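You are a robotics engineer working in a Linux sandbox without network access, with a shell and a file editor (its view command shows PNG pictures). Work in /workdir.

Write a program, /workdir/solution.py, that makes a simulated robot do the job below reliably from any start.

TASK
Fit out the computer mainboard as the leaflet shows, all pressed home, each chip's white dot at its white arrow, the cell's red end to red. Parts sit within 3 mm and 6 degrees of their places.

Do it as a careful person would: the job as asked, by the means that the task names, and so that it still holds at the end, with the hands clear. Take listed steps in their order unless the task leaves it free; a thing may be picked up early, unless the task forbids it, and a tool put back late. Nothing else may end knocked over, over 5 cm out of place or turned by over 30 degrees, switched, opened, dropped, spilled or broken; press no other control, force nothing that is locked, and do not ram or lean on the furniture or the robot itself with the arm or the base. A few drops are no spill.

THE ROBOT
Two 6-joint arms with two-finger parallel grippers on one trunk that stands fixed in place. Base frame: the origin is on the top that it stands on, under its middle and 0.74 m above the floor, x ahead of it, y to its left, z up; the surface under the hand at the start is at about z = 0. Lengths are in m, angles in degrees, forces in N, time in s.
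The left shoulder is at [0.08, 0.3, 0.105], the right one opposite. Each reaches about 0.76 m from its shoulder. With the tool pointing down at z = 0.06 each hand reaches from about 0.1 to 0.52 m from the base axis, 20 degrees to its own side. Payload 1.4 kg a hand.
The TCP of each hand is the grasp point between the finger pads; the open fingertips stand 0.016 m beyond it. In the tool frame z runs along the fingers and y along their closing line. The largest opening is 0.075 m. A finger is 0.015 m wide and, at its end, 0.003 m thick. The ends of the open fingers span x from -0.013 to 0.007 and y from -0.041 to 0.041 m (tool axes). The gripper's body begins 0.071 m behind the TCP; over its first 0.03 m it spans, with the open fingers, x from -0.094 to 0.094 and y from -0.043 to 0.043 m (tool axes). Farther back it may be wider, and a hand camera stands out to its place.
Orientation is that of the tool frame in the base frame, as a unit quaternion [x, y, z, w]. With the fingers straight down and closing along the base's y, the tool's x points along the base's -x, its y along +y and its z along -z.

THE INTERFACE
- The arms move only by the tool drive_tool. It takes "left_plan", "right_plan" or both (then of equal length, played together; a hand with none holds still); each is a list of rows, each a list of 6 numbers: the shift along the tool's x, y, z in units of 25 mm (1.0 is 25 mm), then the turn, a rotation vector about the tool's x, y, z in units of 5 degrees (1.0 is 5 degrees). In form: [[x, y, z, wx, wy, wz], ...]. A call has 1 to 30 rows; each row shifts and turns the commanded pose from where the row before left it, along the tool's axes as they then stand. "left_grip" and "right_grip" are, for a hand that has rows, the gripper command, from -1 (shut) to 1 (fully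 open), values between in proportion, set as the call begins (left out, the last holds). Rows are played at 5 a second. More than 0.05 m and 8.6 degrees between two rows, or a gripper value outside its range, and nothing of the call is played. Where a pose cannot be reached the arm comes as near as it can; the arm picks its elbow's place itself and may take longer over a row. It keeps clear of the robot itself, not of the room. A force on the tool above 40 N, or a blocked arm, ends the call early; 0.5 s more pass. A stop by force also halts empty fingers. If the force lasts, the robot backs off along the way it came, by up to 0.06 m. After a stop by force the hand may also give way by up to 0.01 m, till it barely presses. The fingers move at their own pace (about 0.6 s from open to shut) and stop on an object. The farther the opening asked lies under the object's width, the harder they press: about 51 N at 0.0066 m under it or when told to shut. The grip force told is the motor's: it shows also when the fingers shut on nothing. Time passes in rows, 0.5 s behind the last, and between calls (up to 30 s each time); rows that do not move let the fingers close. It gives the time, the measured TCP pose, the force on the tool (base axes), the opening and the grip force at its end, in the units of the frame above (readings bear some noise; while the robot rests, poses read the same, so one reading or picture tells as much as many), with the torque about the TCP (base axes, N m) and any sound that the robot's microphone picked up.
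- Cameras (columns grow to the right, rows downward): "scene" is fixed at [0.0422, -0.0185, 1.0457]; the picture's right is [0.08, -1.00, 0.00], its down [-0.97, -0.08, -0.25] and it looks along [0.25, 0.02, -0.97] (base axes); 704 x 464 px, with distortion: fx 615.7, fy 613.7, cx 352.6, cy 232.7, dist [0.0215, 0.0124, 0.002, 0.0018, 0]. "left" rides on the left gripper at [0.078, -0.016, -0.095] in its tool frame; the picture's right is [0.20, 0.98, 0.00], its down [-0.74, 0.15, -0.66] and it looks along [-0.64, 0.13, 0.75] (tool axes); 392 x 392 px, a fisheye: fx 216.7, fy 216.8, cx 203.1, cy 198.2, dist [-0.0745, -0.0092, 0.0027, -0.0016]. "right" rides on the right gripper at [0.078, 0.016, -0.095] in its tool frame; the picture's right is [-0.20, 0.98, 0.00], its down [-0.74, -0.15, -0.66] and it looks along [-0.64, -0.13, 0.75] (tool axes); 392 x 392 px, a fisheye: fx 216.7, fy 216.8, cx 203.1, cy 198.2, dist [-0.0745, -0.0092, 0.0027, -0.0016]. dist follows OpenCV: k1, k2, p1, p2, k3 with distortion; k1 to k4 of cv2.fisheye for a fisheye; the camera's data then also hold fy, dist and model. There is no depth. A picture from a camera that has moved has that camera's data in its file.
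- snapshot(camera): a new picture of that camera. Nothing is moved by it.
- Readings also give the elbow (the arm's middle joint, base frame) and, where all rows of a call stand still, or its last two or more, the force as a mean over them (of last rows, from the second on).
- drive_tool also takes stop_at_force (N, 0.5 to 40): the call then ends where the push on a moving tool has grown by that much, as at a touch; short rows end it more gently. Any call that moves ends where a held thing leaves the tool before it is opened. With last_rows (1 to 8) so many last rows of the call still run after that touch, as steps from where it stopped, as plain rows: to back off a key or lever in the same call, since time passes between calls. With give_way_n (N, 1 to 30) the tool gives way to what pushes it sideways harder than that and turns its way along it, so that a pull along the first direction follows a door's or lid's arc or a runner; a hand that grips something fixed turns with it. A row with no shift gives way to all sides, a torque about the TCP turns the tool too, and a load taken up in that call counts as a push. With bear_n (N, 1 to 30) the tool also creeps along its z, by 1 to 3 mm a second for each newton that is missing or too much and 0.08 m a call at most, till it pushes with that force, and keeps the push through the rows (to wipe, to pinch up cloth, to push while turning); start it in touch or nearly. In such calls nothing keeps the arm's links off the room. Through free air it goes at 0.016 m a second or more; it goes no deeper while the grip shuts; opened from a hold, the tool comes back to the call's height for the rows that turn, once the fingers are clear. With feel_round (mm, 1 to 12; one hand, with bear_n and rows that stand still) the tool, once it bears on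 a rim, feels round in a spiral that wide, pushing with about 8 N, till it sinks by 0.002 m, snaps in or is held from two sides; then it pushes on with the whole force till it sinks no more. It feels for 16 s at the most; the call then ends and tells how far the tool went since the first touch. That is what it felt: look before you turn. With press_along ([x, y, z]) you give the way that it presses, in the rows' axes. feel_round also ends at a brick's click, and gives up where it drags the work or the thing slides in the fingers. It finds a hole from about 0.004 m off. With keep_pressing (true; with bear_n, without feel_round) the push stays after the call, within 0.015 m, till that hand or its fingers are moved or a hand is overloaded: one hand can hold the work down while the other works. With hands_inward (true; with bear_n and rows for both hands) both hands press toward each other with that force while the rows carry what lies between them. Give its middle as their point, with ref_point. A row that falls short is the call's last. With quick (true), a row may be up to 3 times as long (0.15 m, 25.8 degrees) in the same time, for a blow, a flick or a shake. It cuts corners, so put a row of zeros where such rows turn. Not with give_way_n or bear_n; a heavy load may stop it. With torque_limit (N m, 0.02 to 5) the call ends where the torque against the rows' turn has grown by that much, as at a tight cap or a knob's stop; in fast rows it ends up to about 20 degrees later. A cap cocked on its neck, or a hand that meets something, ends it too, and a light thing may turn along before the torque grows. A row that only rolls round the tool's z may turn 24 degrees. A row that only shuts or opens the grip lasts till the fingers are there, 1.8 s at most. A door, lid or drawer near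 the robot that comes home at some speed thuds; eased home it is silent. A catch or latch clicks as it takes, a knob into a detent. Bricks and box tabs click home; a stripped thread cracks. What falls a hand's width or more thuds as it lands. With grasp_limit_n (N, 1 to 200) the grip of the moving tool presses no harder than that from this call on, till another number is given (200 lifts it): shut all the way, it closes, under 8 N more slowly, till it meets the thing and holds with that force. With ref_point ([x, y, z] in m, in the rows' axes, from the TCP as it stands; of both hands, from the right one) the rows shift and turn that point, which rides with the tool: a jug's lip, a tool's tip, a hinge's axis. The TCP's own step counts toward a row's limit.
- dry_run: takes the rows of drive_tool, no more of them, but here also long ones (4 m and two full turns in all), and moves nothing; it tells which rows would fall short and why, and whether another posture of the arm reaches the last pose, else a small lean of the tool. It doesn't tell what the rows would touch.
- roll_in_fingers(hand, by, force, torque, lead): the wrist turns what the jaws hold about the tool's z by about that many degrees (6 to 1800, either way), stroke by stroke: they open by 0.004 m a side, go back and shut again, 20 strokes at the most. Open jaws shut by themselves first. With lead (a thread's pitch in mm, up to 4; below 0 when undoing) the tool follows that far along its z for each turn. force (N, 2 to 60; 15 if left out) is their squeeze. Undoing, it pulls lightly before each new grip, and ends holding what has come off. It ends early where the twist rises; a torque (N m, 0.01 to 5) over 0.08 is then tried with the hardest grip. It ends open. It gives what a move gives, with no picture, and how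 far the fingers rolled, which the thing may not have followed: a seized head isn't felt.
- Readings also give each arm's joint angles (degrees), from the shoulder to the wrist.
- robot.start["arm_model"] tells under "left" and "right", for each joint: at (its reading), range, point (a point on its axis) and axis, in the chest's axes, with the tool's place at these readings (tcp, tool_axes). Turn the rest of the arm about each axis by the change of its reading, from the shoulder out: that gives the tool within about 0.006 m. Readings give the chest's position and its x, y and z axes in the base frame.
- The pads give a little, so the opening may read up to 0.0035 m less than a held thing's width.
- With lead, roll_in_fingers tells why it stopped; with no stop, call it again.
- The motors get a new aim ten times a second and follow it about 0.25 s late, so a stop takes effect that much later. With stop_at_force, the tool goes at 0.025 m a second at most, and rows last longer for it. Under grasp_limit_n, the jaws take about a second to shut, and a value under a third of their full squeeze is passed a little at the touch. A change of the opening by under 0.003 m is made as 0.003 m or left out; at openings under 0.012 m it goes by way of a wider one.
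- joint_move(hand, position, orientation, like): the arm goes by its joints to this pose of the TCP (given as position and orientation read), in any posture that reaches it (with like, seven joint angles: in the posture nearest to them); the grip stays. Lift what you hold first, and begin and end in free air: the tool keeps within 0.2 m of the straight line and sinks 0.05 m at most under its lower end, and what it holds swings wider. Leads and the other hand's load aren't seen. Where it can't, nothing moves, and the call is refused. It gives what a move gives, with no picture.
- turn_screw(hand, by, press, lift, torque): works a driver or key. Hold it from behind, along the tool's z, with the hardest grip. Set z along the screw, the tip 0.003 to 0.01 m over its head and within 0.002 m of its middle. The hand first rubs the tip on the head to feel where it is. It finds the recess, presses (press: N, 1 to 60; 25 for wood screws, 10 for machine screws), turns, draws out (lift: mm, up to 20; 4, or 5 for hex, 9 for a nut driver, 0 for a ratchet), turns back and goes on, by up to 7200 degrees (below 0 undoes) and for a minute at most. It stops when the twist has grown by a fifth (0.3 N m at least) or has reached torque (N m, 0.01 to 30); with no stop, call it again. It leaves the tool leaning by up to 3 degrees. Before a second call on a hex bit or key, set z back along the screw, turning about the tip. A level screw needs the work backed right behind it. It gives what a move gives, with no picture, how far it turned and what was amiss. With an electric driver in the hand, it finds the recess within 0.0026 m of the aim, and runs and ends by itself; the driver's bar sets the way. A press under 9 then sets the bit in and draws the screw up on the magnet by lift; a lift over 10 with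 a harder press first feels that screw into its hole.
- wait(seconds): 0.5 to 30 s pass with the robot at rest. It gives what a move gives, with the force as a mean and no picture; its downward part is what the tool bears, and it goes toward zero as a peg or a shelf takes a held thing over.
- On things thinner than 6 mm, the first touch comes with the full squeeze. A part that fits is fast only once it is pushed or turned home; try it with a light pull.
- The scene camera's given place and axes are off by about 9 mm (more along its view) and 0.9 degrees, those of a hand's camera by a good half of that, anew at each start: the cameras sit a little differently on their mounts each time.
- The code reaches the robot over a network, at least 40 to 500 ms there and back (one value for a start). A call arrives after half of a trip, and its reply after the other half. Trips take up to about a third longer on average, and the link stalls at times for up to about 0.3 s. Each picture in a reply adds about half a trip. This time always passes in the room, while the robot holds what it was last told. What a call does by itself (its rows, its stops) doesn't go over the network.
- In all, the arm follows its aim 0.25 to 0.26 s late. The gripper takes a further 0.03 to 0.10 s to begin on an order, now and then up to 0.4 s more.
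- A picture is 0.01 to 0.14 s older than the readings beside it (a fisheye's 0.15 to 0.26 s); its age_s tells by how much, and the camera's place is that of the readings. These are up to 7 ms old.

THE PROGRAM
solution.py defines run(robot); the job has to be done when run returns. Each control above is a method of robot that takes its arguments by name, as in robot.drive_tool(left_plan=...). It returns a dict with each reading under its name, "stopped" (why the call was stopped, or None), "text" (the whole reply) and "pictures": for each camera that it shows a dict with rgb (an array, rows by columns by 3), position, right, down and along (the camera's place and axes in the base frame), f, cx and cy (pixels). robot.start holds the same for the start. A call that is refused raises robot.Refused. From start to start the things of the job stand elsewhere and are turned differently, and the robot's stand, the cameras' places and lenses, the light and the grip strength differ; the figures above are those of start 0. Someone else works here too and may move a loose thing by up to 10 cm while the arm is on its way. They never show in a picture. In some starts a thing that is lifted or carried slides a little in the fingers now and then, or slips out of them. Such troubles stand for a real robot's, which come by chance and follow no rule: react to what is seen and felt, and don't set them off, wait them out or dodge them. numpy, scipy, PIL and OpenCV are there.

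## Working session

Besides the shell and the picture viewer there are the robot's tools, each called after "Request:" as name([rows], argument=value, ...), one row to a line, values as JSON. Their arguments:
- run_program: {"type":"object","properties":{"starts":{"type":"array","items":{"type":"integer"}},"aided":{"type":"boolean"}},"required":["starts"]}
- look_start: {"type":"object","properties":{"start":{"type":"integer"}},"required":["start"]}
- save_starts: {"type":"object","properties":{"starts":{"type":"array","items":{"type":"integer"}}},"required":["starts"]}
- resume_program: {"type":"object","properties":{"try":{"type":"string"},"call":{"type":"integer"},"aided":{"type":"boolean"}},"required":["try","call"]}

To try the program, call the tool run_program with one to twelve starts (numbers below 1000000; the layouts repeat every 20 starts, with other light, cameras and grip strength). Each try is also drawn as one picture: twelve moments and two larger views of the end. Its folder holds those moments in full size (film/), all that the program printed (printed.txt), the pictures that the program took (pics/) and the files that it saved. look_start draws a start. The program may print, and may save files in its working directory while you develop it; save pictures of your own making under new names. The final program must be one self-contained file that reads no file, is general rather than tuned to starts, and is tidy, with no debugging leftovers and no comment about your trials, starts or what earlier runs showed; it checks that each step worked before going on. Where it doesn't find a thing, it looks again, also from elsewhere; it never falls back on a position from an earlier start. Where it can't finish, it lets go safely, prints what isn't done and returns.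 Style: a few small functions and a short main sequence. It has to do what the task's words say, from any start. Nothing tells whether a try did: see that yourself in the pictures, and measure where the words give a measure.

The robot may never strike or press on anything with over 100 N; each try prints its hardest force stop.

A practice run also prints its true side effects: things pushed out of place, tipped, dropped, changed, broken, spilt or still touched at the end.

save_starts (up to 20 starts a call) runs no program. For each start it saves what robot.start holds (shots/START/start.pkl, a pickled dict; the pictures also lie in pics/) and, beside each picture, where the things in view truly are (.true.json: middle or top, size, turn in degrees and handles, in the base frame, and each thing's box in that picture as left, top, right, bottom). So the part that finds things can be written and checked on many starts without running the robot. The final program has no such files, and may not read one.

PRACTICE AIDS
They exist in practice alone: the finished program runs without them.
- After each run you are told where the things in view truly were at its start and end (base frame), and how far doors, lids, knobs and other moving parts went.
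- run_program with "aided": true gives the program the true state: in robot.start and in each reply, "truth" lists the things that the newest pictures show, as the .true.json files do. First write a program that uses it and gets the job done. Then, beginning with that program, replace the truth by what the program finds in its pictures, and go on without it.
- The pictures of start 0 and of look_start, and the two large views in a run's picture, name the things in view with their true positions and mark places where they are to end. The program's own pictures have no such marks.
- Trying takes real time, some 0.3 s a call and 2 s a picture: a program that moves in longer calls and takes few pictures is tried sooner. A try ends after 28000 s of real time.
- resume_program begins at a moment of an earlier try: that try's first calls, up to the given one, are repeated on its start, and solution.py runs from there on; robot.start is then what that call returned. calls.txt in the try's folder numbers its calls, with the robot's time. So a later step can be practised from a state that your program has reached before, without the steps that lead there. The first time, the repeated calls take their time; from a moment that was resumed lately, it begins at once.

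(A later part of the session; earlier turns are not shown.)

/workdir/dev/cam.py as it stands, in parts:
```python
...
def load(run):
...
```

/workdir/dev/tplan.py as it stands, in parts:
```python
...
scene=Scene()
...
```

```bash
cd /workdir && cat src/f_job.py
```

```text
# ---------------------------------------------------------------- looking around

def park(arm):
    if abs(arm.aim - arm.parked).max() > 0.5:
        arm.travel(arm.parked)


def bring(arm, joints, opening=None):
    """Move an arm a long way, after the other one has made room."""
    for other in arm.scene.arms:
        if other is not arm:
            park(other)
    arm.travel(joints, opening)


def go_to_see(arms, target, height, yaw=0):
    """Hold a hand that high over the target, turned by about that yaw from its reach; gives the arm, or None."""
    ways = [(arm, target[:2] - arm.foot) for arm in arms]
    for lean, turn, (arm, way) in product((0, -12, 12, -24, -36), (0, 25, -25, 50, -50), sorted(ways, key=lambda w: norm(w[1]))):
        T = upright(*target, np.degrees(np.arctan2(way[1], way[0])) + yaw + turn, lean) @ pose(-12, 0, -height)
        joints = arm.joints_for(T, 3)
        if joints is not None and hand_room(T[None], 75, arm.surroundings(), most=16.0)[0] > 9 and arm.folds_clear(joints):
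            bring(arm, joints, 75)
            return arm
    return None


def views_of(arms, sights):
    """Pictures of the sights, each given as x, y, z, the hand's height above that and its yaw."""
    arms_there = (go_to_see(arms, np.array(sight[:3], float), *sight[3:]) for sight in sights)
    return [arm.look() for arm in arms_there if arm]


def quality_of(part, Ts, views, scene):
    """How well the colours in the views bear out each of these poses of a part, from -1 to 1."""
    return part.looks.quality(np.array(Ts), views, [evidence(view, part.looks.colours, scene.known(part)) for view in views])


def shows_there(quality, fit):
    """Whether a part shows by its colours or, if these are faint, by its edges."""
    return quality > -0.3 or quality > -0.7 and fit > 0.4


def find_fingers(arm):
    """Take pictures of the open fingers over changing ground till their outline stands out."""
    views = [arm.snap()]
    for x, y in ((0, 250), (-50, 270), (40, 265), (-60, 200), (50, 200), (0, 330), (0, 150)):
        if go_to_see([arm], np.array([x, arm.sign * y, MAT_TOP]), 105):
            views.append(arm.snap())
            if len(views) > 3 and arm.fit_fingers(views, 1.1 - 0.1 * len(views)):
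                return
    raise Trouble('the fingers are not recognised')


def find_board(scene):
    """Find the mat from where the arms stand, then let each arm learn its errors over the board."""
    for lift, swing in ((0, 0), (10, 0), (10, 20)):
        for arm in scene.arms:
            arm.drive(arm.parked + [arm.sign * swing, -lift, 0, 0, 0, 0], opening=75)
        kit, quality = find_kit([arm.snap() for arm in scene.arms], (360, 0), 200, (0,))
        if quality > 0.15:
            break
    else:
        raise Trouble('the board is not in sight')
    for arm in scene.arms:
        arm.stand = inv(kit)
    for arm in scene.arms:
        find_fingers(arm)
        views = views_of([arm], [(0, arm.sign * 95, BOARD_TOP, 85, 0), (-15, arm.sign * 75, BOARD_TOP, 62, -60 * arm.sign)])
        if max([view.fit for view in views], default=0) < 0.45:
            raise Trouble('the board is not recognised')


def heed_dot(chip, views):
    """Turn a chip's pose round if the pictures show its dot at the other end."""
    chip.views = chip.views + views
    if chip.kind == 'chip' and dot_lead(chip, chip.views) < -1.5:
        chip.lay(chip.T @ HALF_TURN, chip.spread)


def sort_out(scene, kind, views):
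    """Tell which of the parts of a kind lies on which rest, and which way round."""
    parts, rests = [part for part in scene.parts if part.kind == kind], np.array(RESTS[kind])
    for part in parts:
        part.T = None
    fits = np.array([quality_of(part, [*rests, *rests @ HALF_TURN], views, scene).reshape(2, -1) for part in parts])
    for i, j in zip(*linear_sum_assignment(fits.max(1), maximize=True)):
        if fits[i, :, j].max() > -0.35:
            turned = kind != 'chip' and fits[i, 1, j] > fits[i, 0, j] + 0.05
            parts[i].lay(rests[j] @ HALF_TURN if turned else rests[j], ON_REST)
            heed_dot(parts[i], views)


def survey(scene):
    """Find the board, what lies on the rests beside it, and roughly where the other parts lie."""
    for kind, rests in RESTS.items():
        for part, rest in zip([part for part in scene.parts if part.kind == kind], rests):
            part.lay(rest, ON_REST)
    find_board(scene)
    right = views_of(scene.arms[1:], [(x, y, MAT_TOP, 95, yaw) for x, y, yaw in (
        (-150, -130, 0), (-130, -250, 0), (-70, -360, 0), (10, -260, 0), (60, -370, 0), (125, -280, 0))])
    left = views_of(scene.arms[:1], [(x, y, 28, 75, 0) for x, y in ((55, 270), (-25, 300), (-85, 270))])
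    for kind in RESTS:
        sort_out(scene, kind, left if kind == 'chip' else right)
    for part in scene.parts:
        if part.kind not in RESTS:
            T, quality = lying(part, right, scene.known(), np.array([0, -270]), 220)
            if quality > 0.15:
                part.lay(T)


def measured(scene, part, T, views):
    """A guess at a part's pose, fitted to the edges in the views: how well colours and edges fit, and the pose."""
    part.lay(T)
    off, _, fit, count = align(views, [part], scene.known(), part.pivot, LOOSE)
    T = about(part.pivot, off) @ part.T
    resting = grounded(part, T, skyline(scene.known(part)))
    rests = part.kind == 'chip' and abs(resting - T).max() < 2
    return quality_of(part, [T], views, scene)[0], fit * min(count / 60, 1), resting if rests else T


def likeliest(scene, part, guesses, views):
    """The best of the guesses as measured; in doubt, the upright one."""
    def worth(quality, fit, T):
        return quality + 2 * fit + 0.08 * T[2, 2]

    return max((measured(scene, part, guess, views) for guess in guesses), key=lambda found: worth(*found))


def inspect(scene, part, T):
    """Look closely from three sides at what may be the part; tells whether it is."""
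    before, middle = part.last, carry(T, part.middle[None])[0]
    part.lay(T)
    views = views_of(scene.arms, [(*middle, 68, yaw) for yaw in (-60, 0, 60)])
    found = lying(part, views, scene.known(part), middle, 30)[0]
    rolled = found @ about(pose(z=part.faces[0].middle[2]), np.outer((90, 180, 270), np.eye(6)[4]))
    guesses = [T, found, *grounded(part, rolled, skyline(scene.known(part)))]
    guesses += [place for place in RESTS.get(part.kind, []) + part.homes if norm(place[:2, 3] - middle[:2]) < 25]
    best = likeliest(scene, part, guesses, views)[2]
    quality, fit, T = likeliest(scene, part, [best @ pose(y=y) for y in (0, -4.5, 4.5)], views)
    expected = before is not None and norm(T[:3, 3] - before[:3, 3]) < 25
    if fit < (0.1 if expected else 0.3) or quality + fit < 0.5:
        part.T, part.last = None, before
        return False
    flipped = part.kind == 'chip' and before is not None and T[:3, 1] @ before[:3, 1] < 0
    part.lay(T @ HALF_TURN if flipped else T, ON_REST)
    part.views = []
    heed_dot(part, views)
    return True


def hunt(scene, part):
    """Find a part: first where it was last seen, then farther and farther from there."""
    if part.T is not None and inspect(scene, part, part.T):
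        return
    near = [] if part.last is None else [part.last[:2, 3]]
    places = np.array(list(product((-160, -30, 100), range(-375, 400, 125))), float)
    decoys = []
    for place in near + sorted(places, key=lambda place: norm(place - (near[0] if near else (0, -300)))):
        views = views_of(scene.arms, [(*place, MAT_TOP, 105, 0)])
        for _ in range(2 * len(views)):
            T, quality = lying(part, views, scene.known() + decoys, place, 105)
            if quality < 0.25:
                break
            if inspect(scene, part, T):
                return
            decoys.append(Thing([Solid(part.corners, VAGUE, 0)], T))
    raise DeadEnd('it is nowhere to be seen')


# ---------------------------------------------------------------- handling

# How far a part may be from where it is thought to be: pushed aside, firm in the fingers, slid in the fingers.
NUDGED, FIRM, SLID = spread_of(6, 6, 0.5, 1, 1, 8), spread_of(0.7, 0.4, 0.6, 0.4, 1.2, 0.5), spread_of(3, 0.4, 2, 0.4, 8, 0.5)
# where to try for a socket: along the finger pads, and across them
NUDGES = (0, 0), (0, 0), (1.2, 0), (-1.2, 0), (0, 0.9), (0, -0.9), (2.5, 0), (-2.5, 0), (0, 1.7), (0, -1.7)


def hover(arm, H, opening=None):
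    """Bring the tool to a safe height over the pose H."""
    height = next((height for height in (HOVER, 27) if arm.joints_for(approach(H, height), 1.5) is not None), 20)
    bring(arm, arm.goal(approach(H, height)), opening)


def recheck(arm, part, planned):
    """Look at a part that is about to be gripped, and correct its pose."""
    view = arm.look()
    T, fit = refit(view, part, arm.scene.known(part), part.pivot, part.spread, NUDGED, 0.55)
    if not shows_there(quality_of(part, [T], [view], arm.scene)[0], fit):
        part.T = None
        raise Trouble('it no longer lies where it was seen')
    part.lay(T, part.spread)
    heed_dot(part, [view])
    if norm(carry(part.T, part.corners) - carry(planned, part.corners), axis=1).max() > 5:
        part.spread = None
        raise Trouble('it lies otherwise than it seemed')


def pick(arm, part, grip):
    planned = part.T
    hover(arm, part.T @ grip.T, max(45, grip.width + GAPE))
    recheck(arm, part, planned)
    arm.go(approach(part.T @ grip.T, 16), opening=grip.width + GAPE)
    recheck(arm, part, planned)
    H = part.T @ grip.T
    arm.settle(approach(H, 6), (1.2, 1.2, 2, 2, 2, 2), 3)
    arm.settle(H, (0.9, 0.9, 0.5, 2, 2, 1.5), 12)
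    arm.drive(opening=0, rest=4)
    arm.part, arm.width, part.T = part, grip.width, None
    arm.held = poses(step(arm.T, H) * [1, 0, 1, 0, 1, 0]) @ inv(grip.T)
    if not arm.holds:
        release(arm)
        raise Trouble('the fingers missed it')
    arm.rise(HOVER)


def release(arm):
    part, arm.part = arm.part, None
    part.lay(arm.T @ arm.held)
    arm.drive(opening=max(arm.width, arm.opening) + GAPE - 1, rest=3)
    arm.rise(30)


def look_at_load(arm):
    """Learn where the hand is, and how the part sits in its fingers."""
    view = copy(arm.look())
    *view.hand, load = view.hand
    T, fit = refit(view, load, arm.scene.known(), arm.T @ pose(z=TIP - 4), FIRM, SLID, 0.72)
    if fit > 0.3:
        arm.held = inv(arm.T) @ T


def offset(arm, home):
    return (arm.T @ arm.held - home)[:3, 3]


def set_on(arm, home, height, slack=1.0):
    """Lower the load from that height toward its home; tells whether it has kept straight over it."""
    for _ in range(4):
        arm.settle(pose(z=height) @ home @ inv(arm.held), slack * np.array([0.45, 0.6, 1.2, 1, 1, 0.6]), 12)
        arm.drive(arm.goal(pose(z=1) @ home @ inv(arm.held)) + arm.aim - arm.joints, pace=3, rest=1)
        if arm.snapped or (abs(offset(arm, home)[:2]) < slack * np.array([0.9, 1.3])).all():
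            return True
    return False


def press(arm, part, home):
    """Press straight down, harder and harder while the part sinks and till it snaps in; tells whether it has entered."""
    start, point = arm.aim, carry(arm.held, np.array([part.faces[0].middle]))[0]
    with suppress(Stopped):
        for force in (9, 18, 26, 32):
            arm.drive(start + arm.push(arm.joints, point, force), pace=4)
            if arm.snapped and not arm.part or force > 10 and (arm.snapped or offset(arm, home)[2] > 1.8):
                break
    arm.drive(arm.joints, pace=10, rest=1)
    if arm.part and not arm.snapped:
        look_at_load(arm)
    return arm.snapped or abs(offset(arm, home)).max() < max(2.6, part.rise - 1.8)


def press_on_top(arm, part, home):
    """Press a part that has entered its socket the rest of the way, with the shut fingertips."""
    T, (x, y, _), corner = arm.T, part.faces[0].middle, 0 if part.kind == 'cell' else 6
    tip = carry(T, np.array([[np.clip(-150 * T[2, 0], -corner, corner), 0, TIP]]))[0]
    arm.held = inv(pose(*carry(home, np.array([[x, y, part.high[:, 2].max()]]))[0] - tip) @ T) @ home
    arm.go(pose(z=12) @ home @ inv(arm.held), opening=0, rest=4)
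    arm.look()
    if set_on(arm, home, 5, 1.6):
        press(arm, part, home)
    arm.rise(25)


def enter(arm, part, home):
    """Work the held part into its socket. A tall one that doesn't snap in is more likely askew than just stiff."""
    def over(height):
        return pose(z=height) @ home @ inv(arm.held)

    hover(arm, over(0))
    arm.snapped, (x, y), patience = False, arm.T[:2, 1], 6 if part.kind in ('memory', 'can', 'sink') else 0
    for tries, (along, across) in enumerate(NUDGES):
        arm.go(over(part.rise + 10))
        look_at_load(arm)
        arm.settle(over(part.rise + 4), (1, 1, 1.5, 1.5, 1.5, 1), 3)
        look_at_load(arm)
        aim = pose(along * y + across * x, across * y - along * x) @ home
        if set_on(arm, aim, part.rise + 0.3) and press(arm, part, aim) and (arm.snapped or tries >= patience):
            return
    raise Trouble('it does not go into its socket')


def insert(arm, part, home):
    enter(arm, part, home)
    release(arm)
    for _ in range(2):
        if not arm.snapped:
            press_on_top(arm, part, home)
    part.lay(home)
    if not arm.snapped:
        raise Trouble('it does not snap in')
    if quality_of(part, [home], [arm.look()], arm.scene)[0] < -0.45:
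        part.T = None
        raise Trouble('it is not in its place')
    part.done, part.spread = True, ON_REST


def put_down(arm, T):
    hover(arm, T @ inv(arm.held))
    look_at_load(arm)
    arm.go(pose(z=10) @ T @ inv(arm.held))
    arm.settle(pose(z=5) @ T @ inv(arm.held), (0.7, 0.7, 1.5, 2, 2, 1), 4)
    arm.settle(pose(z=0.8) @ T @ inv(arm.held), (1, 1, 0.8, 3, 3, 3), 4)
    release(arm)


def back_off(arm, origin):
    """After trouble: lift the hand, and lay down what it still holds; a chip on the bare mat, else where it was."""
    try:
        arm.rise(15)
        if arm.part:
            part, grip = arm.part, Grip(inv(arm.held), arm.width, 0)
            spots = free_spots(arm, part, pose())[:150] if part.kind == 'chip' else []
            put_down(arm, next((T for T in spots if reaches(arm, T, grip) and has_room(arm, part, T, grip)), origin))
    except Trouble:
        if arm.part:
            release(arm)


def advance(scene, part):
    """Bring a part home, or a step nearer to it."""
    if part.T is None or part.spread is None:
        hunt(scene, part)
    origin, (arm, grip, target) = part.T, plan(scene.arms, part)
    try:
        pick(arm, part, grip)
        if any(target is home for home in part.homes):
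            insert(arm, part, target)
        else:
            put_down(arm, target)
    except Trouble:
        part.setbacks += 1
        back_off(arm, origin)
        raise


def attempt(subject, action, *arguments):
    """Do the action; gives the trouble that it ran into, if any."""
    try:
        action(*arguments)
    except Trouble as trouble:
        print(f'{subject}: {trouble}')
        return trouble


def fit(scene, part):
    for _ in range(7):
        if part.done or isinstance(attempt(part.name, advance, scene, part), DeadEnd):
            return


def run(robot):
    scene = Scene()
    scene.arms = [Arm(robot, side, scene) for side in ('left', 'right')]
    if not attempt('survey', survey, scene):
        for part in scene.parts * 2:
            if part.needs is None or part.needs.done:
                fit(scene, part)
    for arm in scene.arms:
        attempt('parking', park, arm)
    missing = [part.name for part in scene.parts if not part.done]
    print('Not fitted: ' + ', '.join(missing) if missing else 'All parts are fitted.')
```

```bash
cd /workdir && cat src/d_arm.py
```

```text
# ---------------------------------------------------------------- arms

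FINGER_POINTS = np.vstack([FINGERS[1].corners, Thing(FINGERS[1].solids[:1]).skin(300)[0], FINGERS[1].skin(120)[0],
                           FINGERS[1].samples[abs(FINGERS[1].samples[:, 2] - 16) < 0.1, :3]])
BODY = Thing([box(96, 55, (-135, -69), HAND, 16), disc(-44, 0, (-270, -135), 60, HAND, 25)])
BODY_POINTS = np.vstack([BODY.corners, BODY.samples[:, :3], BODY.skin(300)[0]])


def hand_room(Ts, opening, things, load=np.zeros((0, 3)), most=8.0):
    """For each tool pose, how far hand and load stay clear of the things, less a margin that grows up the hand."""
    points = np.vstack([(FINGER_POINTS + [0, opening / 2, 0]) * [1, side, 1] for side in (-1, 1)] + [BODY_POINTS, load])
    gaps = gap(carry(Ts, points).reshape(-1, 3), things, most).reshape(len(Ts), -1)
    return np.where(gaps < most, gaps - np.clip(0.06 * (TIP - points[:, 2]), 0, 5), most).min(1)


def upright(x, y, z, yaw, lean=0):
    """The tool pointing down, turned by yaw and leaning about its closing line."""
    return pose(x, y, z, rz=yaw) @ pose(ry=180 + lean)


def rows_through(path):
    return [(step(A, B) / [25, 25, 25, 5, 5, 5]).round(6).tolist() for A, B in zip(path, path[1:])]


def pose_from(place, turn):
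    T = np.eye(4)
    T[:3, :3], T[:3, 3] = turn.as_matrix(), np.multiply(place, 1000)
    return T


class Arm:
    """An arm whose joint offsets, wrist error, stand and base-joint play are learnt from each picture."""

    JITTER = spread_of(0.5, 0.5, 0.5, 0.2, 0.2, 0.2)
    STAND_DOUBT = spread_of(*[0] * 12, 10, 10, 2, 0.4, 0.4, 2, 0)
    STIFFNESS = np.array([1.4, 1.4, 1.4, 0.175, 0.175, 0.175])  # N m per degree
    STRETCHED, FOLDED = 47, 118  # bends of the elbow: below, the arm is too sluggish; above, the hand may meet its foot

    def __init__(self, robot, side, scene):
        self.robot, self.side, self.scene, self.sign = robot, side, scene, 1 if side == 'left' else -1
        model, chest = robot.start['arm_model'][side], robot.start['chest position']
        self.used = np.flatnonzero(np.any(model['axis'], axis=1))
        self.zero, self.limits, axes, points = (np.array(model[k], float)[self.used] for k in ('at', 'range', 'axis', 'point'))
        self.axes, self.points = axes / norm(axes, axis=1, keepdims=True), (points + chest) * 1000
        self.tool = pose_from(np.add(model['tcp'], chest), Rotation.from_matrix(np.transpose(model['tool_axes'])))
        self.stand, self.errors, self.local = pose(), np.r_[np.zeros(18), -0.12], pose()
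        self.doubt = spread_of(*[1.5] * 6, 2, 2, 2, 0.4, 0.4, 0.4, 0, 0, 2, 0, 0, 0, 0.04) + self.STAND_DOUBT
        self.joints, self.play, self.tint, self.trunk = self.zero, 0, np.zeros(3), Thing(trunk_shape(-self.sign))
        self.part, self.held, self.width, self.snapped = None, None, 0, False
        self.note(robot.start)
        self.aim = self.parked = self.joints
        picture = robot.start['pictures'][side]
        turn = Rotation.from_matrix(np.transpose([picture[k] for k in ('right', 'down', 'along')]))
        self.mount = inv(self.chain(self.joints)[0]) @ pose_from(picture['position'], turn)

    def chain(self, joints):
        """The tool's pose as the motors tell it, and its Jacobian in the tool's axes."""
        links = poses(np.c_[np.zeros((6, 3)), self.axes * (joints - self.zero)[:, None]])
        links[:, :3, 3] = self.points - np.einsum('nij,nj->ni', links[:, :3, :3], self.points)
        for i in range(1, 6):
            links[i] = links[i - 1] @ links[i]
        T = links[5] @ self.tool
        axes = np.einsum('nij,nj->ni', links[:, :3, :3], self.axes)
        levers = T[:3, 3] - np.einsum('nij,nj->ni', links[:, :3, :3], self.points) - links[:, :3, 3]
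        return T, np.c_[np.radians(np.cross(axes, levers)) @ T[:3, :3], axes @ T[:3, :3]].T

    def solve(self, T, joints):
        """Joint angles for a pose as the motors tell it, or None."""
        for _ in range(16):
            reached, jacobian = self.chain(joints)
            miss = step(reached, T)
            if abs(miss).max() < 0.005:
                return np.r_[joints[:5], (joints[5] + 180) % 360 - 180]
            change = np.linalg.solve(jacobian.T @ jacobian + 1e-4 * np.eye(6), jacobian.T @ miss)
            joints = joints + change * min(1, 40 / abs(change).max())
        return None

    def slack(self, errors):
        return errors[:6] + np.r_[errors[18] * self.play, np.zeros(5)]

    def model(self, joints, errors):
        return poses(errors[12:18]) @ self.stand @ self.chain(joints + self.slack(errors))[0] @ poses(errors[6:12])

    @property
    def T(self):
        """Where the tool truly is."""
        return self.model(self.joints, self.errors) @ self.local

    @property
    def foot(self):
        return carry(self.stand, self.points)[0, :2]

    @property
    def holds(self):
        return max(self.width - 4, 1) < self.opening < self.width + 6

    def allows(self, joints, margin=0.0):
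        return joints is not None and (abs(joints - self.limits.mean(1)) < np.ptp(self.limits, axis=1) / 2 - margin).all()

    def joints_for(self, T, margin=0.5):
        """The readings at which the tool truly has the pose T, or None where that is out of reach."""
        told = inv(poses(self.errors[12:18]) @ self.stand) @ T @ inv(poses(self.errors[6:12]) @ self.local)
        swing = np.degrees(np.arctan2(*(told[1::-1, 3] - self.points[0, 1::-1])))
        roll = (swing - np.degrees(np.arctan2(-told[0, 1], told[1, 1])) + 180) % 360 - 180
        if abs(roll) > 150 or norm(told[:2, 3] - self.points[0, :2]) > 680:
            return None
        joints = self.solve(told, np.array([swing, 25, 78, 77, 90, roll]))
        if joints is not None:
            joints = joints - self.slack(self.errors)
        return joints if self.allows(joints, margin) else None

    def unfolded(self, joints):
        """A posture above the given one in which the hand is well clear of the arm's foot."""
        joints = joints + max(joints[2] - self.FOLDED, 0) * np.array([0, 0, -1, 1, 0, 0])
        return np.clip(joints, *(self.limits + [0.5, -0.5]).T)

    def folds_clear(self, joints):
        """Whether the hand keeps clear of the robot's body at these joint angles, with a little to spare."""
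        return joints[2] < self.FOLDED or self.dry_run(*(joints + [0, 0, 2, 0, 0, 0]).round())

    @lru_cache(None)
    def dry_run(self, *joints):
        stops = [self.aim, self.unfolded(self.aim), self.unfolded(np.array(joints)), joints]
        path = np.vstack([np.linspace(a, b, n) for a, b, n in zip(stops, stops[1:], (5, 16, 9))])
        return 'body' not in self.robot.dry_run(**{self.side + '_plan': rows_through([self.chain(a)[0] for a in path])})['text']

    def push(self, joints, point, force):
        """How far the command must lead the joints for a point of the tool to press straight down with the force."""
        T, jacobian = self.chain(joints + self.errors[:6])
        down = -force * T[2, :3]
        return (np.degrees(down) @ jacobian[:3] + np.cross(point, down) @ jacobian[3:]) / 1000 / self.STIFFNESS

    def surroundings(self, but=None):
        return self.scene.known(but) + [self.trunk.at(self.stand)]

    def note(self, reply):
        """Take in a reply's readings."""
        read = pose_from(reply[self.side + '_position'], Rotation.from_quat(reply[self.side + '_orientation']))
        told = np.array(reply[self.side + '_joint angles'])[self.used]
        joints = self.solve(read, told)
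        joints = told if joints is None else joints
        self.play, self.joints = np.clip(self.play + (joints[0] - self.joints[0]) / 0.15, -1, 1), joints
        self.opening, self.text = reply[self.side + '_opening'] * 1000, reply['text']
        self.snapped = (self.snapped or 'snap' in self.text) and 'pop' not in self.text

    def drive(self, *stops, opening=None, pace=35, rest=2):
        """Move the command through these joint angles and let it rest; a stop on the way is trouble."""
        stops = [self.aim] + [np.clip(joints, self.limits[:, 0] + 0.3, self.limits[:, 1] - 0.3) for joints in stops]
        angles = [self.aim]
        for first, last in zip(stops, stops[1:]):
            whole = step(self.chain(first)[0], self.chain(last)[0])
            n = np.ceil(max(norm(whole[:3]) / pace, norm(whole[3:]) / 7.8, abs(last - first).max() / 12))
            angles += list(np.linspace(first, last, int(n) + 1)[1:])
        rows = rows_through([self.chain(joints)[0] for joints in angles]) + [[0] * 6] * rest
        grip = {} if opening is None else {self.side + '_grip': float(np.clip(opening / 37.5 - 1, -1, 1))}
        for i in range(0, len(rows), 30):
            try:
                reply = self.robot.drive_tool(**{self.side + '_plan': rows[i:i + 30]}, **grip)
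            except self.robot.Refused as refusal:
                raise Trouble(f'a move was refused ({refusal})')
            self.note(reply)
            stopped = reply['stopped'] or 'out of reach' in self.text
            self.aim = angles[min(i + 30, len(angles) - 1)]
            if stopped or abs(self.aim - self.joints).max() > 6 + norm(reply[self.side + '_ft_force']) / 2:
                self.aim = self.joints
            if self.part and not self.holds:
                self.part.last, self.part = self.T @ self.held, None
                raise Trouble('it slipped out of the fingers')
            if stopped:
                raise Stopped(f'the {self.side} arm was stopped ({reply["stopped"] or "out of reach"})')

    def goal(self, T):
        joints = self.joints_for(T)
        if joints is None:
            raise Trouble(f'out of the {self.side} arm\'s reach')
        return joints

    def go(self, T, **options):
        """A short move to the pose T."""
        self.drive(self.goal(T), **options)

    def rise(self, height, **options):
        """Go straight up, or where the arm can't do that, tip it back at the shoulder."""
        joints = self.joints_for(pose(z=height) @ self.T)
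        self.drive(self.joints - [0, height / 6, 0, 0, 0, 0] if joints is None else joints, **options)

    def settle(self, T, within, tries):
        """Work the tool to the pose T against the joints' friction; `within` is given in the board's axes."""
        goal, lead = self.goal(T), self.aim - self.joints
        for _ in range(tries):
            miss = step(self.T, T).reshape(2, 3) @ self.T[:3, :3].T
            if (abs(miss.ravel()) < within).all():
                return
            lead = np.clip(lead, -1.5, 1.5)
            self.drive(goal + lead)
            lead += 0.7 * (goal - self.joints)

    def travel(self, goal, opening=None):
        """A long move to these joint angles, by the lowest way that keeps clear of everything."""
        start, end = self.unfolded(self.joints), self.unfolded(goal)
        (first, _), (last, _) = self.chain(start), self.chain(end)
        whole = step(first, last)
        n = int(max(norm(whole[:3]) / 32, norm(whole[3:]) / 7, abs(end - start)[5] / 7)) + 2
        bent, straight = np.linspace(start, end, n), []
        for joints, place in zip(bent, np.linspace(first[:3, 3], last[:3, 3], n)):
            T = self.chain(joints)[0]
            T[:3, 3] = place
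            straight.append(self.solve(T, joints))
        ways = [np.array(straight), bent] if all(self.allows(j) and j[2] < self.FOLDED + 1 for j in straight) else [bent]
        load = carry(self.held, self.part.corners) if self.part else np.zeros((0, 3))
        width = self.opening if opening is None else opening
        best, least = None, np.inf
        for lift, way in product((0, 4, 8, 13, 20), ways):
            if lift < least:
                way = way - [0, lift, 0, 0, 0, 0]
                Ts = np.array([self.model(joints, self.errors) for a, b in zip(way, way[1:])
                               for joints in np.linspace(a, b, 3, endpoint=False)])
                cost = lift + 2 * np.maximum(7 - hand_room(Ts, width, self.surroundings(), load, 12.0), 0).sum()
                best, least = (way, cost) if cost < least else (best, least)
        self.drive(*best, end, goal, opening=opening, pace=42)

    def put(self, view):
        """Give a view the hand's present pose."""
        T = self.T
        view.T, view.tint = T @ self.mount, self.tint
        view.hand = hand_at(T, self.opening) + [self.trunk.at(self.stand)] + ([self.part.at(T @ self.held)] if self.part else [])
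        return view

    def snap(self):
        return self.put(View(self.robot.snapshot(camera=self.side)['pictures'][self.side]))

    def learn(self, view):
        """Learn from the known things in a view where the hand truly is; tells the share and number of edges that fit."""
        self.local = pose()
        guess = self.T
        slopes = np.transpose([step(guess, self.model(self.joints, self.errors + 0.01 * e)) for e in np.eye(19)]) / 0.01
        spread = slopes @ self.doubt @ slopes.T + self.JITTER
        off, left, fit, count = align([self.put(view)], self.scene.landmarks(), self.scene.known(), guess, spread,
                                      np.trace(spread) > 6)
        if fit > 0.4:
            gain = self.doubt @ slopes.T @ inv(spread)
            self.errors = self.errors - gain @ off
            self.doubt = self.doubt - gain @ (spread - left) @ gain.T
            self.local = inv(self.T) @ guess @ inv(poses(off))
        return fit, count

    def look(self, view=None):
        """Take a picture and learn from it. Where it fits badly, see whether the mat lies elsewhere."""
        view, before = view or self.snap(), dict(vars(self))
        view.fit, count = self.learn(view)
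        if view.fit < 0.5:
            first = dict(vars(self))
            vars(self).update(before)
            shift, _ = find_kit([self.put(view)], (0, 0), 100, (0,))
            self.stand, self.doubt = inv(shift) @ self.stand, self.doubt + self.STAND_DOUBT
            fit, more = self.learn(view)
            if fit > 0.5 and more > 1.25 * count + 40:
                view.fit = fit
            else:
                vars(self).update(first)
        if view.fit > 0.4:
            self.tint = tint_of(self.put(view), self.scene.known())
        return self.put(view)

    def fit_fingers(self, views, needed):
        """Set the camera's place on the hand by where the open fingers show in the mean of the views, if they fit that well."""
        view, hand, pivot = copy(views[0]), hand_at(pose(), 75), pose(z=10)
        view.rgb, view.T, view.hand = np.mean([other.rgb ** 2.2 for other in views], 0) ** (1 / 2.2), self.mount, []
        pivot[:3, :3], blur = self.mount[:3, :3], Thing([box(900, 900, (200, 209), (130, 150, 160), 0)], pose())
        off, _, fit, _ = align([view], hand[:2], [blur] + hand, pivot, spread_of(4, 4, 8, 0.1, 0.1, 0.1), True)
        if fit > needed:
            self.mount = inv(about(pivot, off)) @ self.mount
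        return fit > needed
```

```bash
cd /workdir && cat dev/tplan.py dev/run.py dev/tru.py; ls runs/015_start45 | head; grep -n "sink" runs/015_start45/trace.txt | head -20 | cut -c1-200; sed -n '/def sink_shape/,/^def /p' src/b_model.py
```

```text
exec(open('/workdir/dev/lib.py').read()); _load('e_plan')
class R: pass
def loose_pose(scene,part,st):
    n={'can':'modulator can','sink':'heat sink'}[part.kind]
    t=[t for t in truth(st) if t['name']==n][0]; c=np.array(t['centre'])*1000-kit_of(st)
    ground=skyline(scene.known(part)); best=None; sup=np.vstack([part.looks.points,part.corners])
    for a in range(0,360,10):
        T=pose(c[0],c[1],0,rz=t['yaw']+90)@poses([0,0,0,t['tilt']*np.cos(np.radians(a)),t['tilt']*np.sin(np.radians(a)),0])@pose(*-part.middle)
        if t['tilt']>80 and a%180!=90: continue
        P=carry(T,sup); T[2,3]+=(ground(P)-P[:,2]).max(); z=carry(T,part.middle[None])[0,2]
        if best is None or abs(z-c[2])<best[0]: best=(abs(z-c[2]),T)
    return best[1]
scene=Scene()
for st in map(int,sys.argv[1:]):
    r=R(); r.start=pickle.load(open('/workdir/shots/%d/start.pkl'%st,'rb')); arms=[Arm(r,s,scene) for s in('left','right')]
    scene.arms=arms; r.dry_run=lambda **k:{'text':''}
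    for a in arms: a.stand=pose(*-kit_of(st))
    for p in scene.parts: p.T=None
    for k,rests in RESTS.items():
        for p,T in zip([p for p in scene.parts if p.kind==k],rests): p.lay(T@HALF_TURN if p.name=='left port chip' else T)
    for p in scene.parts[-2:]: p.lay(loose_pose(scene,p,st))
    out=[]
    for p in scene.parts:
        s=p.name[:4]+p.name[-1]+':'
        for k in range(5):
            t=time.time()
            try: arm,g,T=plan(arms,p)
            except Trouble as e: s+='FAIL(%.0fs)'%(time.time()-t); break
            H=T@g.T; yaw=np.degrees(np.arctan2(-H[0,1],H[1,1])); home=any(T is h for h in p.homes)
            s+='%s%.0f/%.0f y%.0f w%.0f tip%.1f'%(arm.side[0],slant(p.T@g.T),slant(H),yaw,g.width,(g.T@[0,0,TIP,1])[2])+('' if home else ' ->(%.0f %.0f t%.0f) '%(T[0,3],T[1,3],np.degrees(np.arccos(np.clip(T[2,2],-1,1)))))+('[%.0fs]'%(time.time()-t) if time.time()-t>2 else '')
            if not home:
                F=min(FACES,key=lambda F:-F[2,:3]@T[2,:3]); v=np.cross(F[2,:3],T[2,:3]); T=T@about(pose(*p.middle),np.r_[0,0,0,np.degrees(v)])
            p.lay(T)
            if home: break
        out.append(s)
    print(st,' | '.join(out))
exec(open('/workdir/dev/lib.py').read())
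_load('e_plan','f_job')
class Run:
    def __init__(s,name):
        s.d=glob.glob('/workdir/runs/'+name)[0]; s.LOG,s.V=pickle.load(open(s.d+'/log.pkl','rb'))
        s.files=sorted([f for f in glob.glob(s.d+'/pics/*.png') if not f.split('/')[-1].startswith('000_')],key=lambda f:int(f.split('/')[-1].split('_')[0]))
        s.nsnap=np.cumsum([l[0]=='snapshot' for l in s.LOG]); s.scene=SCENE; s.P={p.name:p for p in SCENE.parts}
    def view(s,i):
        d=s.V[i]; v=View.__new__(View); v.rgb=cv2.imread(s.files[s.nsnap[d['call']-1]-1])[...,::-1].astype(np.float32)
        v.T,v.focal,v.centre,v.bend,v.tint,v.fit,v.d=d['T'],d['f'],d['c'],d['bend'],d['tint'],d['fit'],d
        v.hand=hand_at(d['tool'],d['open'])+[Thing(trunk_shape(-1 if d['side']=='left' else 1),d['stand'])]
        if d['load']: v.hand.append(s.P[d['load'][0]].at(d['tool']@d['load'][1]))
        return v
    def set(s,i):
        for n,T in s.V[i]['parts'].items(): s.P[n].T=T; s.P[n].last=T
    def between(s,a,b): return [i for i,d in enumerate(s.V) if a<=d['call']<=b]
SCENE=Scene()
# python dev/tru.py RUN NAME FROM TO : true places of things of that name, as they change
import pickle,sys,numpy as np
run,nm,a,b=sys.argv[1],sys.argv[2],int(sys.argv[3]),int(sys.argv[4])
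LOG,V=pickle.load(open('runs/%s/log.pkl'%run,'rb')); last=None
OFF={1:(-50,50),2:(0,-100),5:(0,-100),10:(0,50),12:(0,50),13:(-50,-100),17:(-50,0)}
o=np.array([363,26,0])+np.r_[OFF.get(int(run.split('start')[1])%20,(0,0)),0]
for i,(n,kw,r) in enumerate(LOG):
    if a<=i+1<=b and r.get('truth'):
        s=[(*(np.round(np.array(t['centre'])*1000)-o).astype(int).tolist(),t['yaw'],t['tilt'],t['foot_top_z']) for t in r['truth'] if nm in t['name']]
        if len(sys.argv)>5: s=[t for t in s if abs(t[1])<160]
        if s!=last: print(i+1,n[:5],s)
        last=s
calls.txt
film
film.png
log.pkl
pics
printed.txt
solution.py
trace.txt
36:[46 77s]   lying heat sink (184.4 -245.3 17.0 yaw -94 tilt 141) q 0.54 cpu 0.8
421:[541 832s] ===== heat sink
425:[547 842s]   lying heat sink (185.2 -248.5 21.9 yaw 76 tilt 146) q 0.71 cpu 0.4
436:[547 842s] ===== heat sink
def sink_shape():
    """The gaps between the fins count as dark stripes."""
    return ([box(9.6, 25.9, (-12.4, 0), METAL, 1.2), box(9.5, 28.5, (-14.2, -12.4), METAL, 1.2)]
            + [box(around(x, 1.4), 25.95, (-12, 0.05), GAPS, 1.2) for x in (-6.66, -2.22, 2.22, 6.66)]
            + [box(6, (s * 26.4, s * 28.5), (-18, -14.2), METAL, 1) for s in (-1, 1)])


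def finger_shape(side):
```

```bash
cd /workdir && python dev/tru.py 015_start45 "heat sink" 0 600 | head; python dev/tru.py 015_start45 "modul" 0 600 | head -4 | cut -c1-200; python - <<'E'
import json,glob
for f in glob.glob('shots/5/pics/*scene.true.json'):
    for t in json.load(open(f)) if isinstance(json.load(open(f)),list) else json.load(open(f))['things']:
        if 'sink' in t['name'] or 'modul' in t['name'] and 'mem' not in t['name']: print({k:t[k] for k in t if k in('name','centre','size','yaw','tilt')})
E
python dev/tplan.py 5 | tr '|' '\n' | tail -2
```

```text
1 drive [(-176, -335, 10, -74.0, 90, [0.0, 0.019])]
1 drive [(-5, -364, 23, 118.0, 13, [0.007, 0.039]), (-120, -255, 24, -90.0, 3, [0.014, 0.035]), (-81, -255, 24, -90.0, 3, [0.014, 0.035]), (-42, -255, 24, -90.0, 3, [0.014, 0.035]), (-3, -255, 24, -90
53 drive [(-5, -364, 23, 118.0, 13, [0.007, 0.039]), (-120, -255, 24, -90.0, 4, [0.014, 0.035]), (-81, -255, 24, -90.0, 4, [0.014, 0.035]), (-42, -255, 24, -90.0, 4, [0.014, 0.035]), (-3, -255, 24, -9
64 drive [(-5, -364, 23, 118.0, 13, [0.007, 0.039]), (-120, -255, 24, -90.0, 5, [0.014, 0.035]), (-81, -255, 24, -90.0, 5, [0.014, 0.035]), (-42, -255, 24, -90.0, 5, [0.014, 0.035]), (-3, -255, 24, -9
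72 drive [(-5, -364, 23, 118.0, 13, [0.007, 0.039]), (-120, -255, 24, -90.0, 6, [0.014, 0.035]), (-81, -255, 24, -90.0, 6, [0.014, 0.035]), (-42, -255, 24, -90.0, 6, [0.014, 0.035]), (-3, -255, 24, -9
{'name': 'modulator can', 'centre': [0.358, -0.438, 0.023], 'size': [0.044, 0.036, 0.024], 'yaw': 118.0, 'tilt': 13}
{'name': 'heat sink', 'centre': [0.187, -0.409, 0.01], 'size': [0.057, 0.019, 0.018], 'yaw': -74.0, 'tilt': 90}
 modur:r17/4 y-0 w43 tip-12.5 
 heatk:r38/40 y52 w57 tip-14.1 ->(-74 -192 t12) r0/0 y90 w19 tip-10.0
```

```bash
cd /workdir && cat src/b_model.py; cat tmp/t11.py
```

```text
# ---------------------------------------------------------------- what the things look like

GREEN, BLACK, WHITE, CREAM, RED = (42, 96, 63), (42, 44, 48), (206, 212, 219), (162, 163, 152), (165, 52, 49)
MAT, TABLE, WOOD, PINK, HAND = (120, 148, 175), (29, 102, 100), (155, 130, 95), (205, 141, 171), (55, 59, 62)
PURPLE, GREY, GOLD, BLUE, VAGUE = (98, 73, 128), (107, 110, 122), (165, 135, 55), (54, 90, 184), (np.nan,) * 3
YELLOW, GAPS, CAPS = (210, 183, 62), (84, 88, 92), (140, 143, 145)
MAT_TOP, BOARD_TOP = 14.0, 27.6

# name: socket's x and y, half length, half width, colour, mark in the middle
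CHIPS = {'processor': (48, 108, 25.9, 6.8, PURPLE, GOLD), 'video chip': (48, 30, 25.9, 6.8, WHITE, GOLD),
         'clock crystal': (48, -30, 9.2, 5.1, METAL, None), 'system chip': (0, 116, 18.3, 6.8, GREY, RED),
         'letters chip': (0, 56, 18.3, 6.8, GREY, BLUE), 'sound chip': (0, -4, 18.3, 6.8, BLACK, None),
         'right port chip': (-48, 30, 25.9, 6.8, BLACK, None), 'left port chip': (-48, 108, 25.9, 6.8, BLACK, None)}
MEMORY_SLOTS = (0, -22, -44, -66)


def around(middle, half):
    return middle - half, middle + half


def cradle(x, y, foot, inner, outer, half, floor, top, colour):
    """A U-shaped rest across y."""
    return [box(around(x, inner), around(y, half), (foot, floor), colour)] + [
        box((x + s * inner, x + s * outer), around(y, half), (foot, top), colour) for s in (-1, 1)]


def board_shape():
    z = BOARD_TOP
    solids = [box(85.5, 153.6, (15, z - 1.7), CREAM, 0), box(84.5, 153, (z - 1.6, z), GREEN, 0),
              box((40.9, 67.5), (-140.5, -98.1), (z, z + 5), BLACK)]
    for x, y, length, width, _, _ in CHIPS.values():
        solids.append(box(around(x, width + 3.7), around(y, length + 1.7), (z, z + 4.2), BLACK, 2.5))
        solids.append(Solid([(x + a, y + length + b, h) for a, b in ((0, 2.9), (5.6, 7.5), (-5.6, 7.5))
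                             for h in (z, z + 0.02)], WHITE))
    solids += [box(around(x, 3.7), around(-95, 47.8), (z, z + 6), WHITE, 3) for x in MEMORY_SLOTS]
    solids += [disc(73, y, (z, z + 12), 3.8, VAGUE, 0) for y in (142, -1, -41)]
    for s in (-1, 1):
        solids += [box((s * 85.5, s * 88.7), 156.9, (MAT_TOP, z + 6.3), CREAM, 4),
                   box(88.7, (s * 153.6, s * 156.9), (MAT_TOP, z + 6.3), CREAM, 4),
                   box(around(-50, 6), around(-23 + s * 12.5, 2.9), (z, z + 6.9), METAL),
                   box(around(52.1, 7.1), around(-68.1 + s * 14.5, 1.2), (z, z + 12.5), BLACK if s > 0 else RED)]
        solids += cradle(52.1, -68.1 + s * 8, z, 7.4, 10, 2.6, z + 3.3, z + 8.5, BLACK)
    return solids


def bench_shape():
    """The table and the mat with its fixed blocks, racks and rests."""
    z = MAT_TOP
    solids = [box(900, 900, (-9, 0), TABLE, 0), box(149.1, 369.6, (z - 0.05, z), MAT, 4),
              box(149.09, 369.59, (0, z - 0.05), WOOD, 4),
              box((53.2, 66.7), (-336.4, -305), (z, 21.1), PINK), box((45.2, 53.2), (-336.4, -329.2), (z, 21.1), PINK)]
    for s in (-1, 1):
        solids += [box((s * 89.5, s * 100.5), 17.9, (z, 25.3), WOOD, 3), box(17.9, (s * 157.5, s * 168.5), (z, 25.3), WOOD, 3)]
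        solids += cradle(114.7, -235.5 + s * 9.3, z, 7.3, 9.5, 2, 19.7, 26.2, WOOD)
        solids += cradle(118.3, -320.9 + s * 12.6, z, 3.3, 6.2, 2.6, 23.8, 25.8, WOOD)
        solids += [box((x + k, x + 5.2 * k), around(-255.7 + s * 28.4, 5.8), (z, 18.7), WOOD)
                   for x in (-1, -40.1, -79.2, -118.2) for k in (-1, 1)]
    for y, lengths in ((232.3, (21.6, 14, 21.6, 14)), (320.3, (4.8, 21.6, 14, 21.6))):
        solids += [box(around(x, 6.2 if length > 5 else 4.5), around(y, length), (z, 24.2), PINK)
                   for x, length in zip((-110, -40, 30, 100), lengths)]
    return solids


def room_shape():
    """The leaflet's stand, the wall, and what lies beyond the table."""
    return [Solid([(x, y, z) for x, z in ((158, 0), (336, 270), (345, 0)) for y in (-232, 232)], VAGUE, 0),
            box(900, (-600, -521), (0, 900), VAGUE, 0), box((300, 900), 900, (0, 1), VAGUE, 0)]


def chip_shape(length, width, colour, mark):
    """Origin in the middle of the top, the dot toward +y."""
    solids = [box(width, length, (-4.5, 0), colour, 1.5), disc(0, length - 4.9, (0, 0.03), 1.7, WHITE, 1)]
    solids += [box((s * (width - 0.3), s * (width + 1.1)), length - 0.8, (-8, -2), VAGUE, 0) for s in (-1, 1)]
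    if mark:
        solids.append(box(5.5, 8.1, (0, 0.05), mark, 1) if mark == GOLD else disc(0, 0, (0, 0.05), 4.3, mark, 1))
    return solids


def memory_shape():
    """Origin in the middle of the top edge, the chips toward -x."""
    return [box(0.6, 44.7, (-21, 0), GREEN)] + [box((-3.1, -0.6), around(y, 9), (-12.3, -2.2), BLACK) for y in (-27, 0, 27)]


def cell_shape():
    return [rod((-5.6, 12), 7.3, BLUE), rod((-12, -5.6), 7.3, RED)]


def fuse_shape():
    return [rod((-10, 10), 2.7, WHITE)] + [rod((s * 10, s * 16), 3.1, CAPS) for s in (-1, 1)]


def modulator_shape():
    jack = Solid([(x, a - 10.4, b - 7.9) for a, b in ring(4.1, 12) for x in (13.85, 21.6)], GOLD, 1)
    return [box(13.84, 21.89, (-18.2, -0.05), METAL, 1.2), box(13.85, 21.9, (-0.05, 0), METAL, 1.2),
            box(8, (-6, 18), (0.85, 0.9), YELLOW, 1), box((-9.9, -8), (-4.3, 16), (-23.4, -18.2), GOLD, 1), jack]


def sink_shape():
    """The gaps between the fins count as dark stripes."""
    return ([box(9.6, 25.9, (-12.4, 0), METAL, 1.2), box(9.5, 28.5, (-14.2, -12.4), METAL, 1.2)]
            + [box(around(x, 1.4), 25.95, (-12, 0.05), GAPS, 1.2) for x in (-6.66, -2.22, 2.22, 6.66)]
            + [box(6, (s * 26.4, s * 28.5), (-18, -14.2), METAL, 1) for s in (-1, 1)])


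def finger_shape(side):
    """A finger in the tool's axes, with its pad at y = 0."""
    def section(z, back, front, thick):
        return [(x, side * y, z) for x in (back, front) for y in (0.2, 0.2 + thick)]
    tip, knee, root = section(16, -6, 6.7, 2.8), section(-14, -28.5, 8.4, 6.7), section(-45, -49, 9.2, 18.7)
    return [Solid(tip + knee, HAND, 1), Solid(knee + root, HAND, 0), Solid(root + section(-62, -90, 10, 28), HAND, 0)]


FINGERS = {side: Thing(finger_shape(side)) for side in (-1, 1)}
PALM = Thing([box((-94, 14), 52, (-100, -62), HAND, 0)])
TIP = 16.4


def hand_at(T, opening):
    return [FINGERS[side].at(T @ pose(y=side * opening / 2)) for side in (-1, 1)] + [PALM.at(T)]


def trunk_shape(other_side):
    """The camera's pole, the arms' feet and the other arm at rest, in the robot's base frame."""
    y = 300 * other_side
    return ([disc(0, 0, (0, 900), 55, VAGUE, 0), box((0, 510), around(y, 65), (170, 420), VAGUE, 0),
             box((290, 510), around(y, 65), (85, 170), VAGUE, 0)]
            + [disc(60, s * 300, (0, 145), 46, VAGUE, 0) for s in (-1, 1)]
            + [box((10, 110), (s * 160, s * 385), (0, 6), VAGUE, 0) for s in (-1, 1)])


exec(open('dev/run.py').read())
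R=Run(sys.argv[1]); ims=[]
for i in map(int,sys.argv[2:]):
    v=R.view(i); R.set(i)
    load=v.hand[-1] if v.d['load'] else None
    if load is not None:
        v.hand=v.hand[:-1]; tg=[load]
    else: tg=[]
    im=draw(v,tg+SCENE.fixed[:1],SCENE.known()+tg+v.hand,sc=2.5,crop=(60,60,290,260))
    cv2.putText(im,'%d call %d'%(i,v.d['call']),(4,16),0,.6,(0,255,255),1); ims.append(im)
cv2.imwrite('tmp/a.png',grid(ims,2))
```

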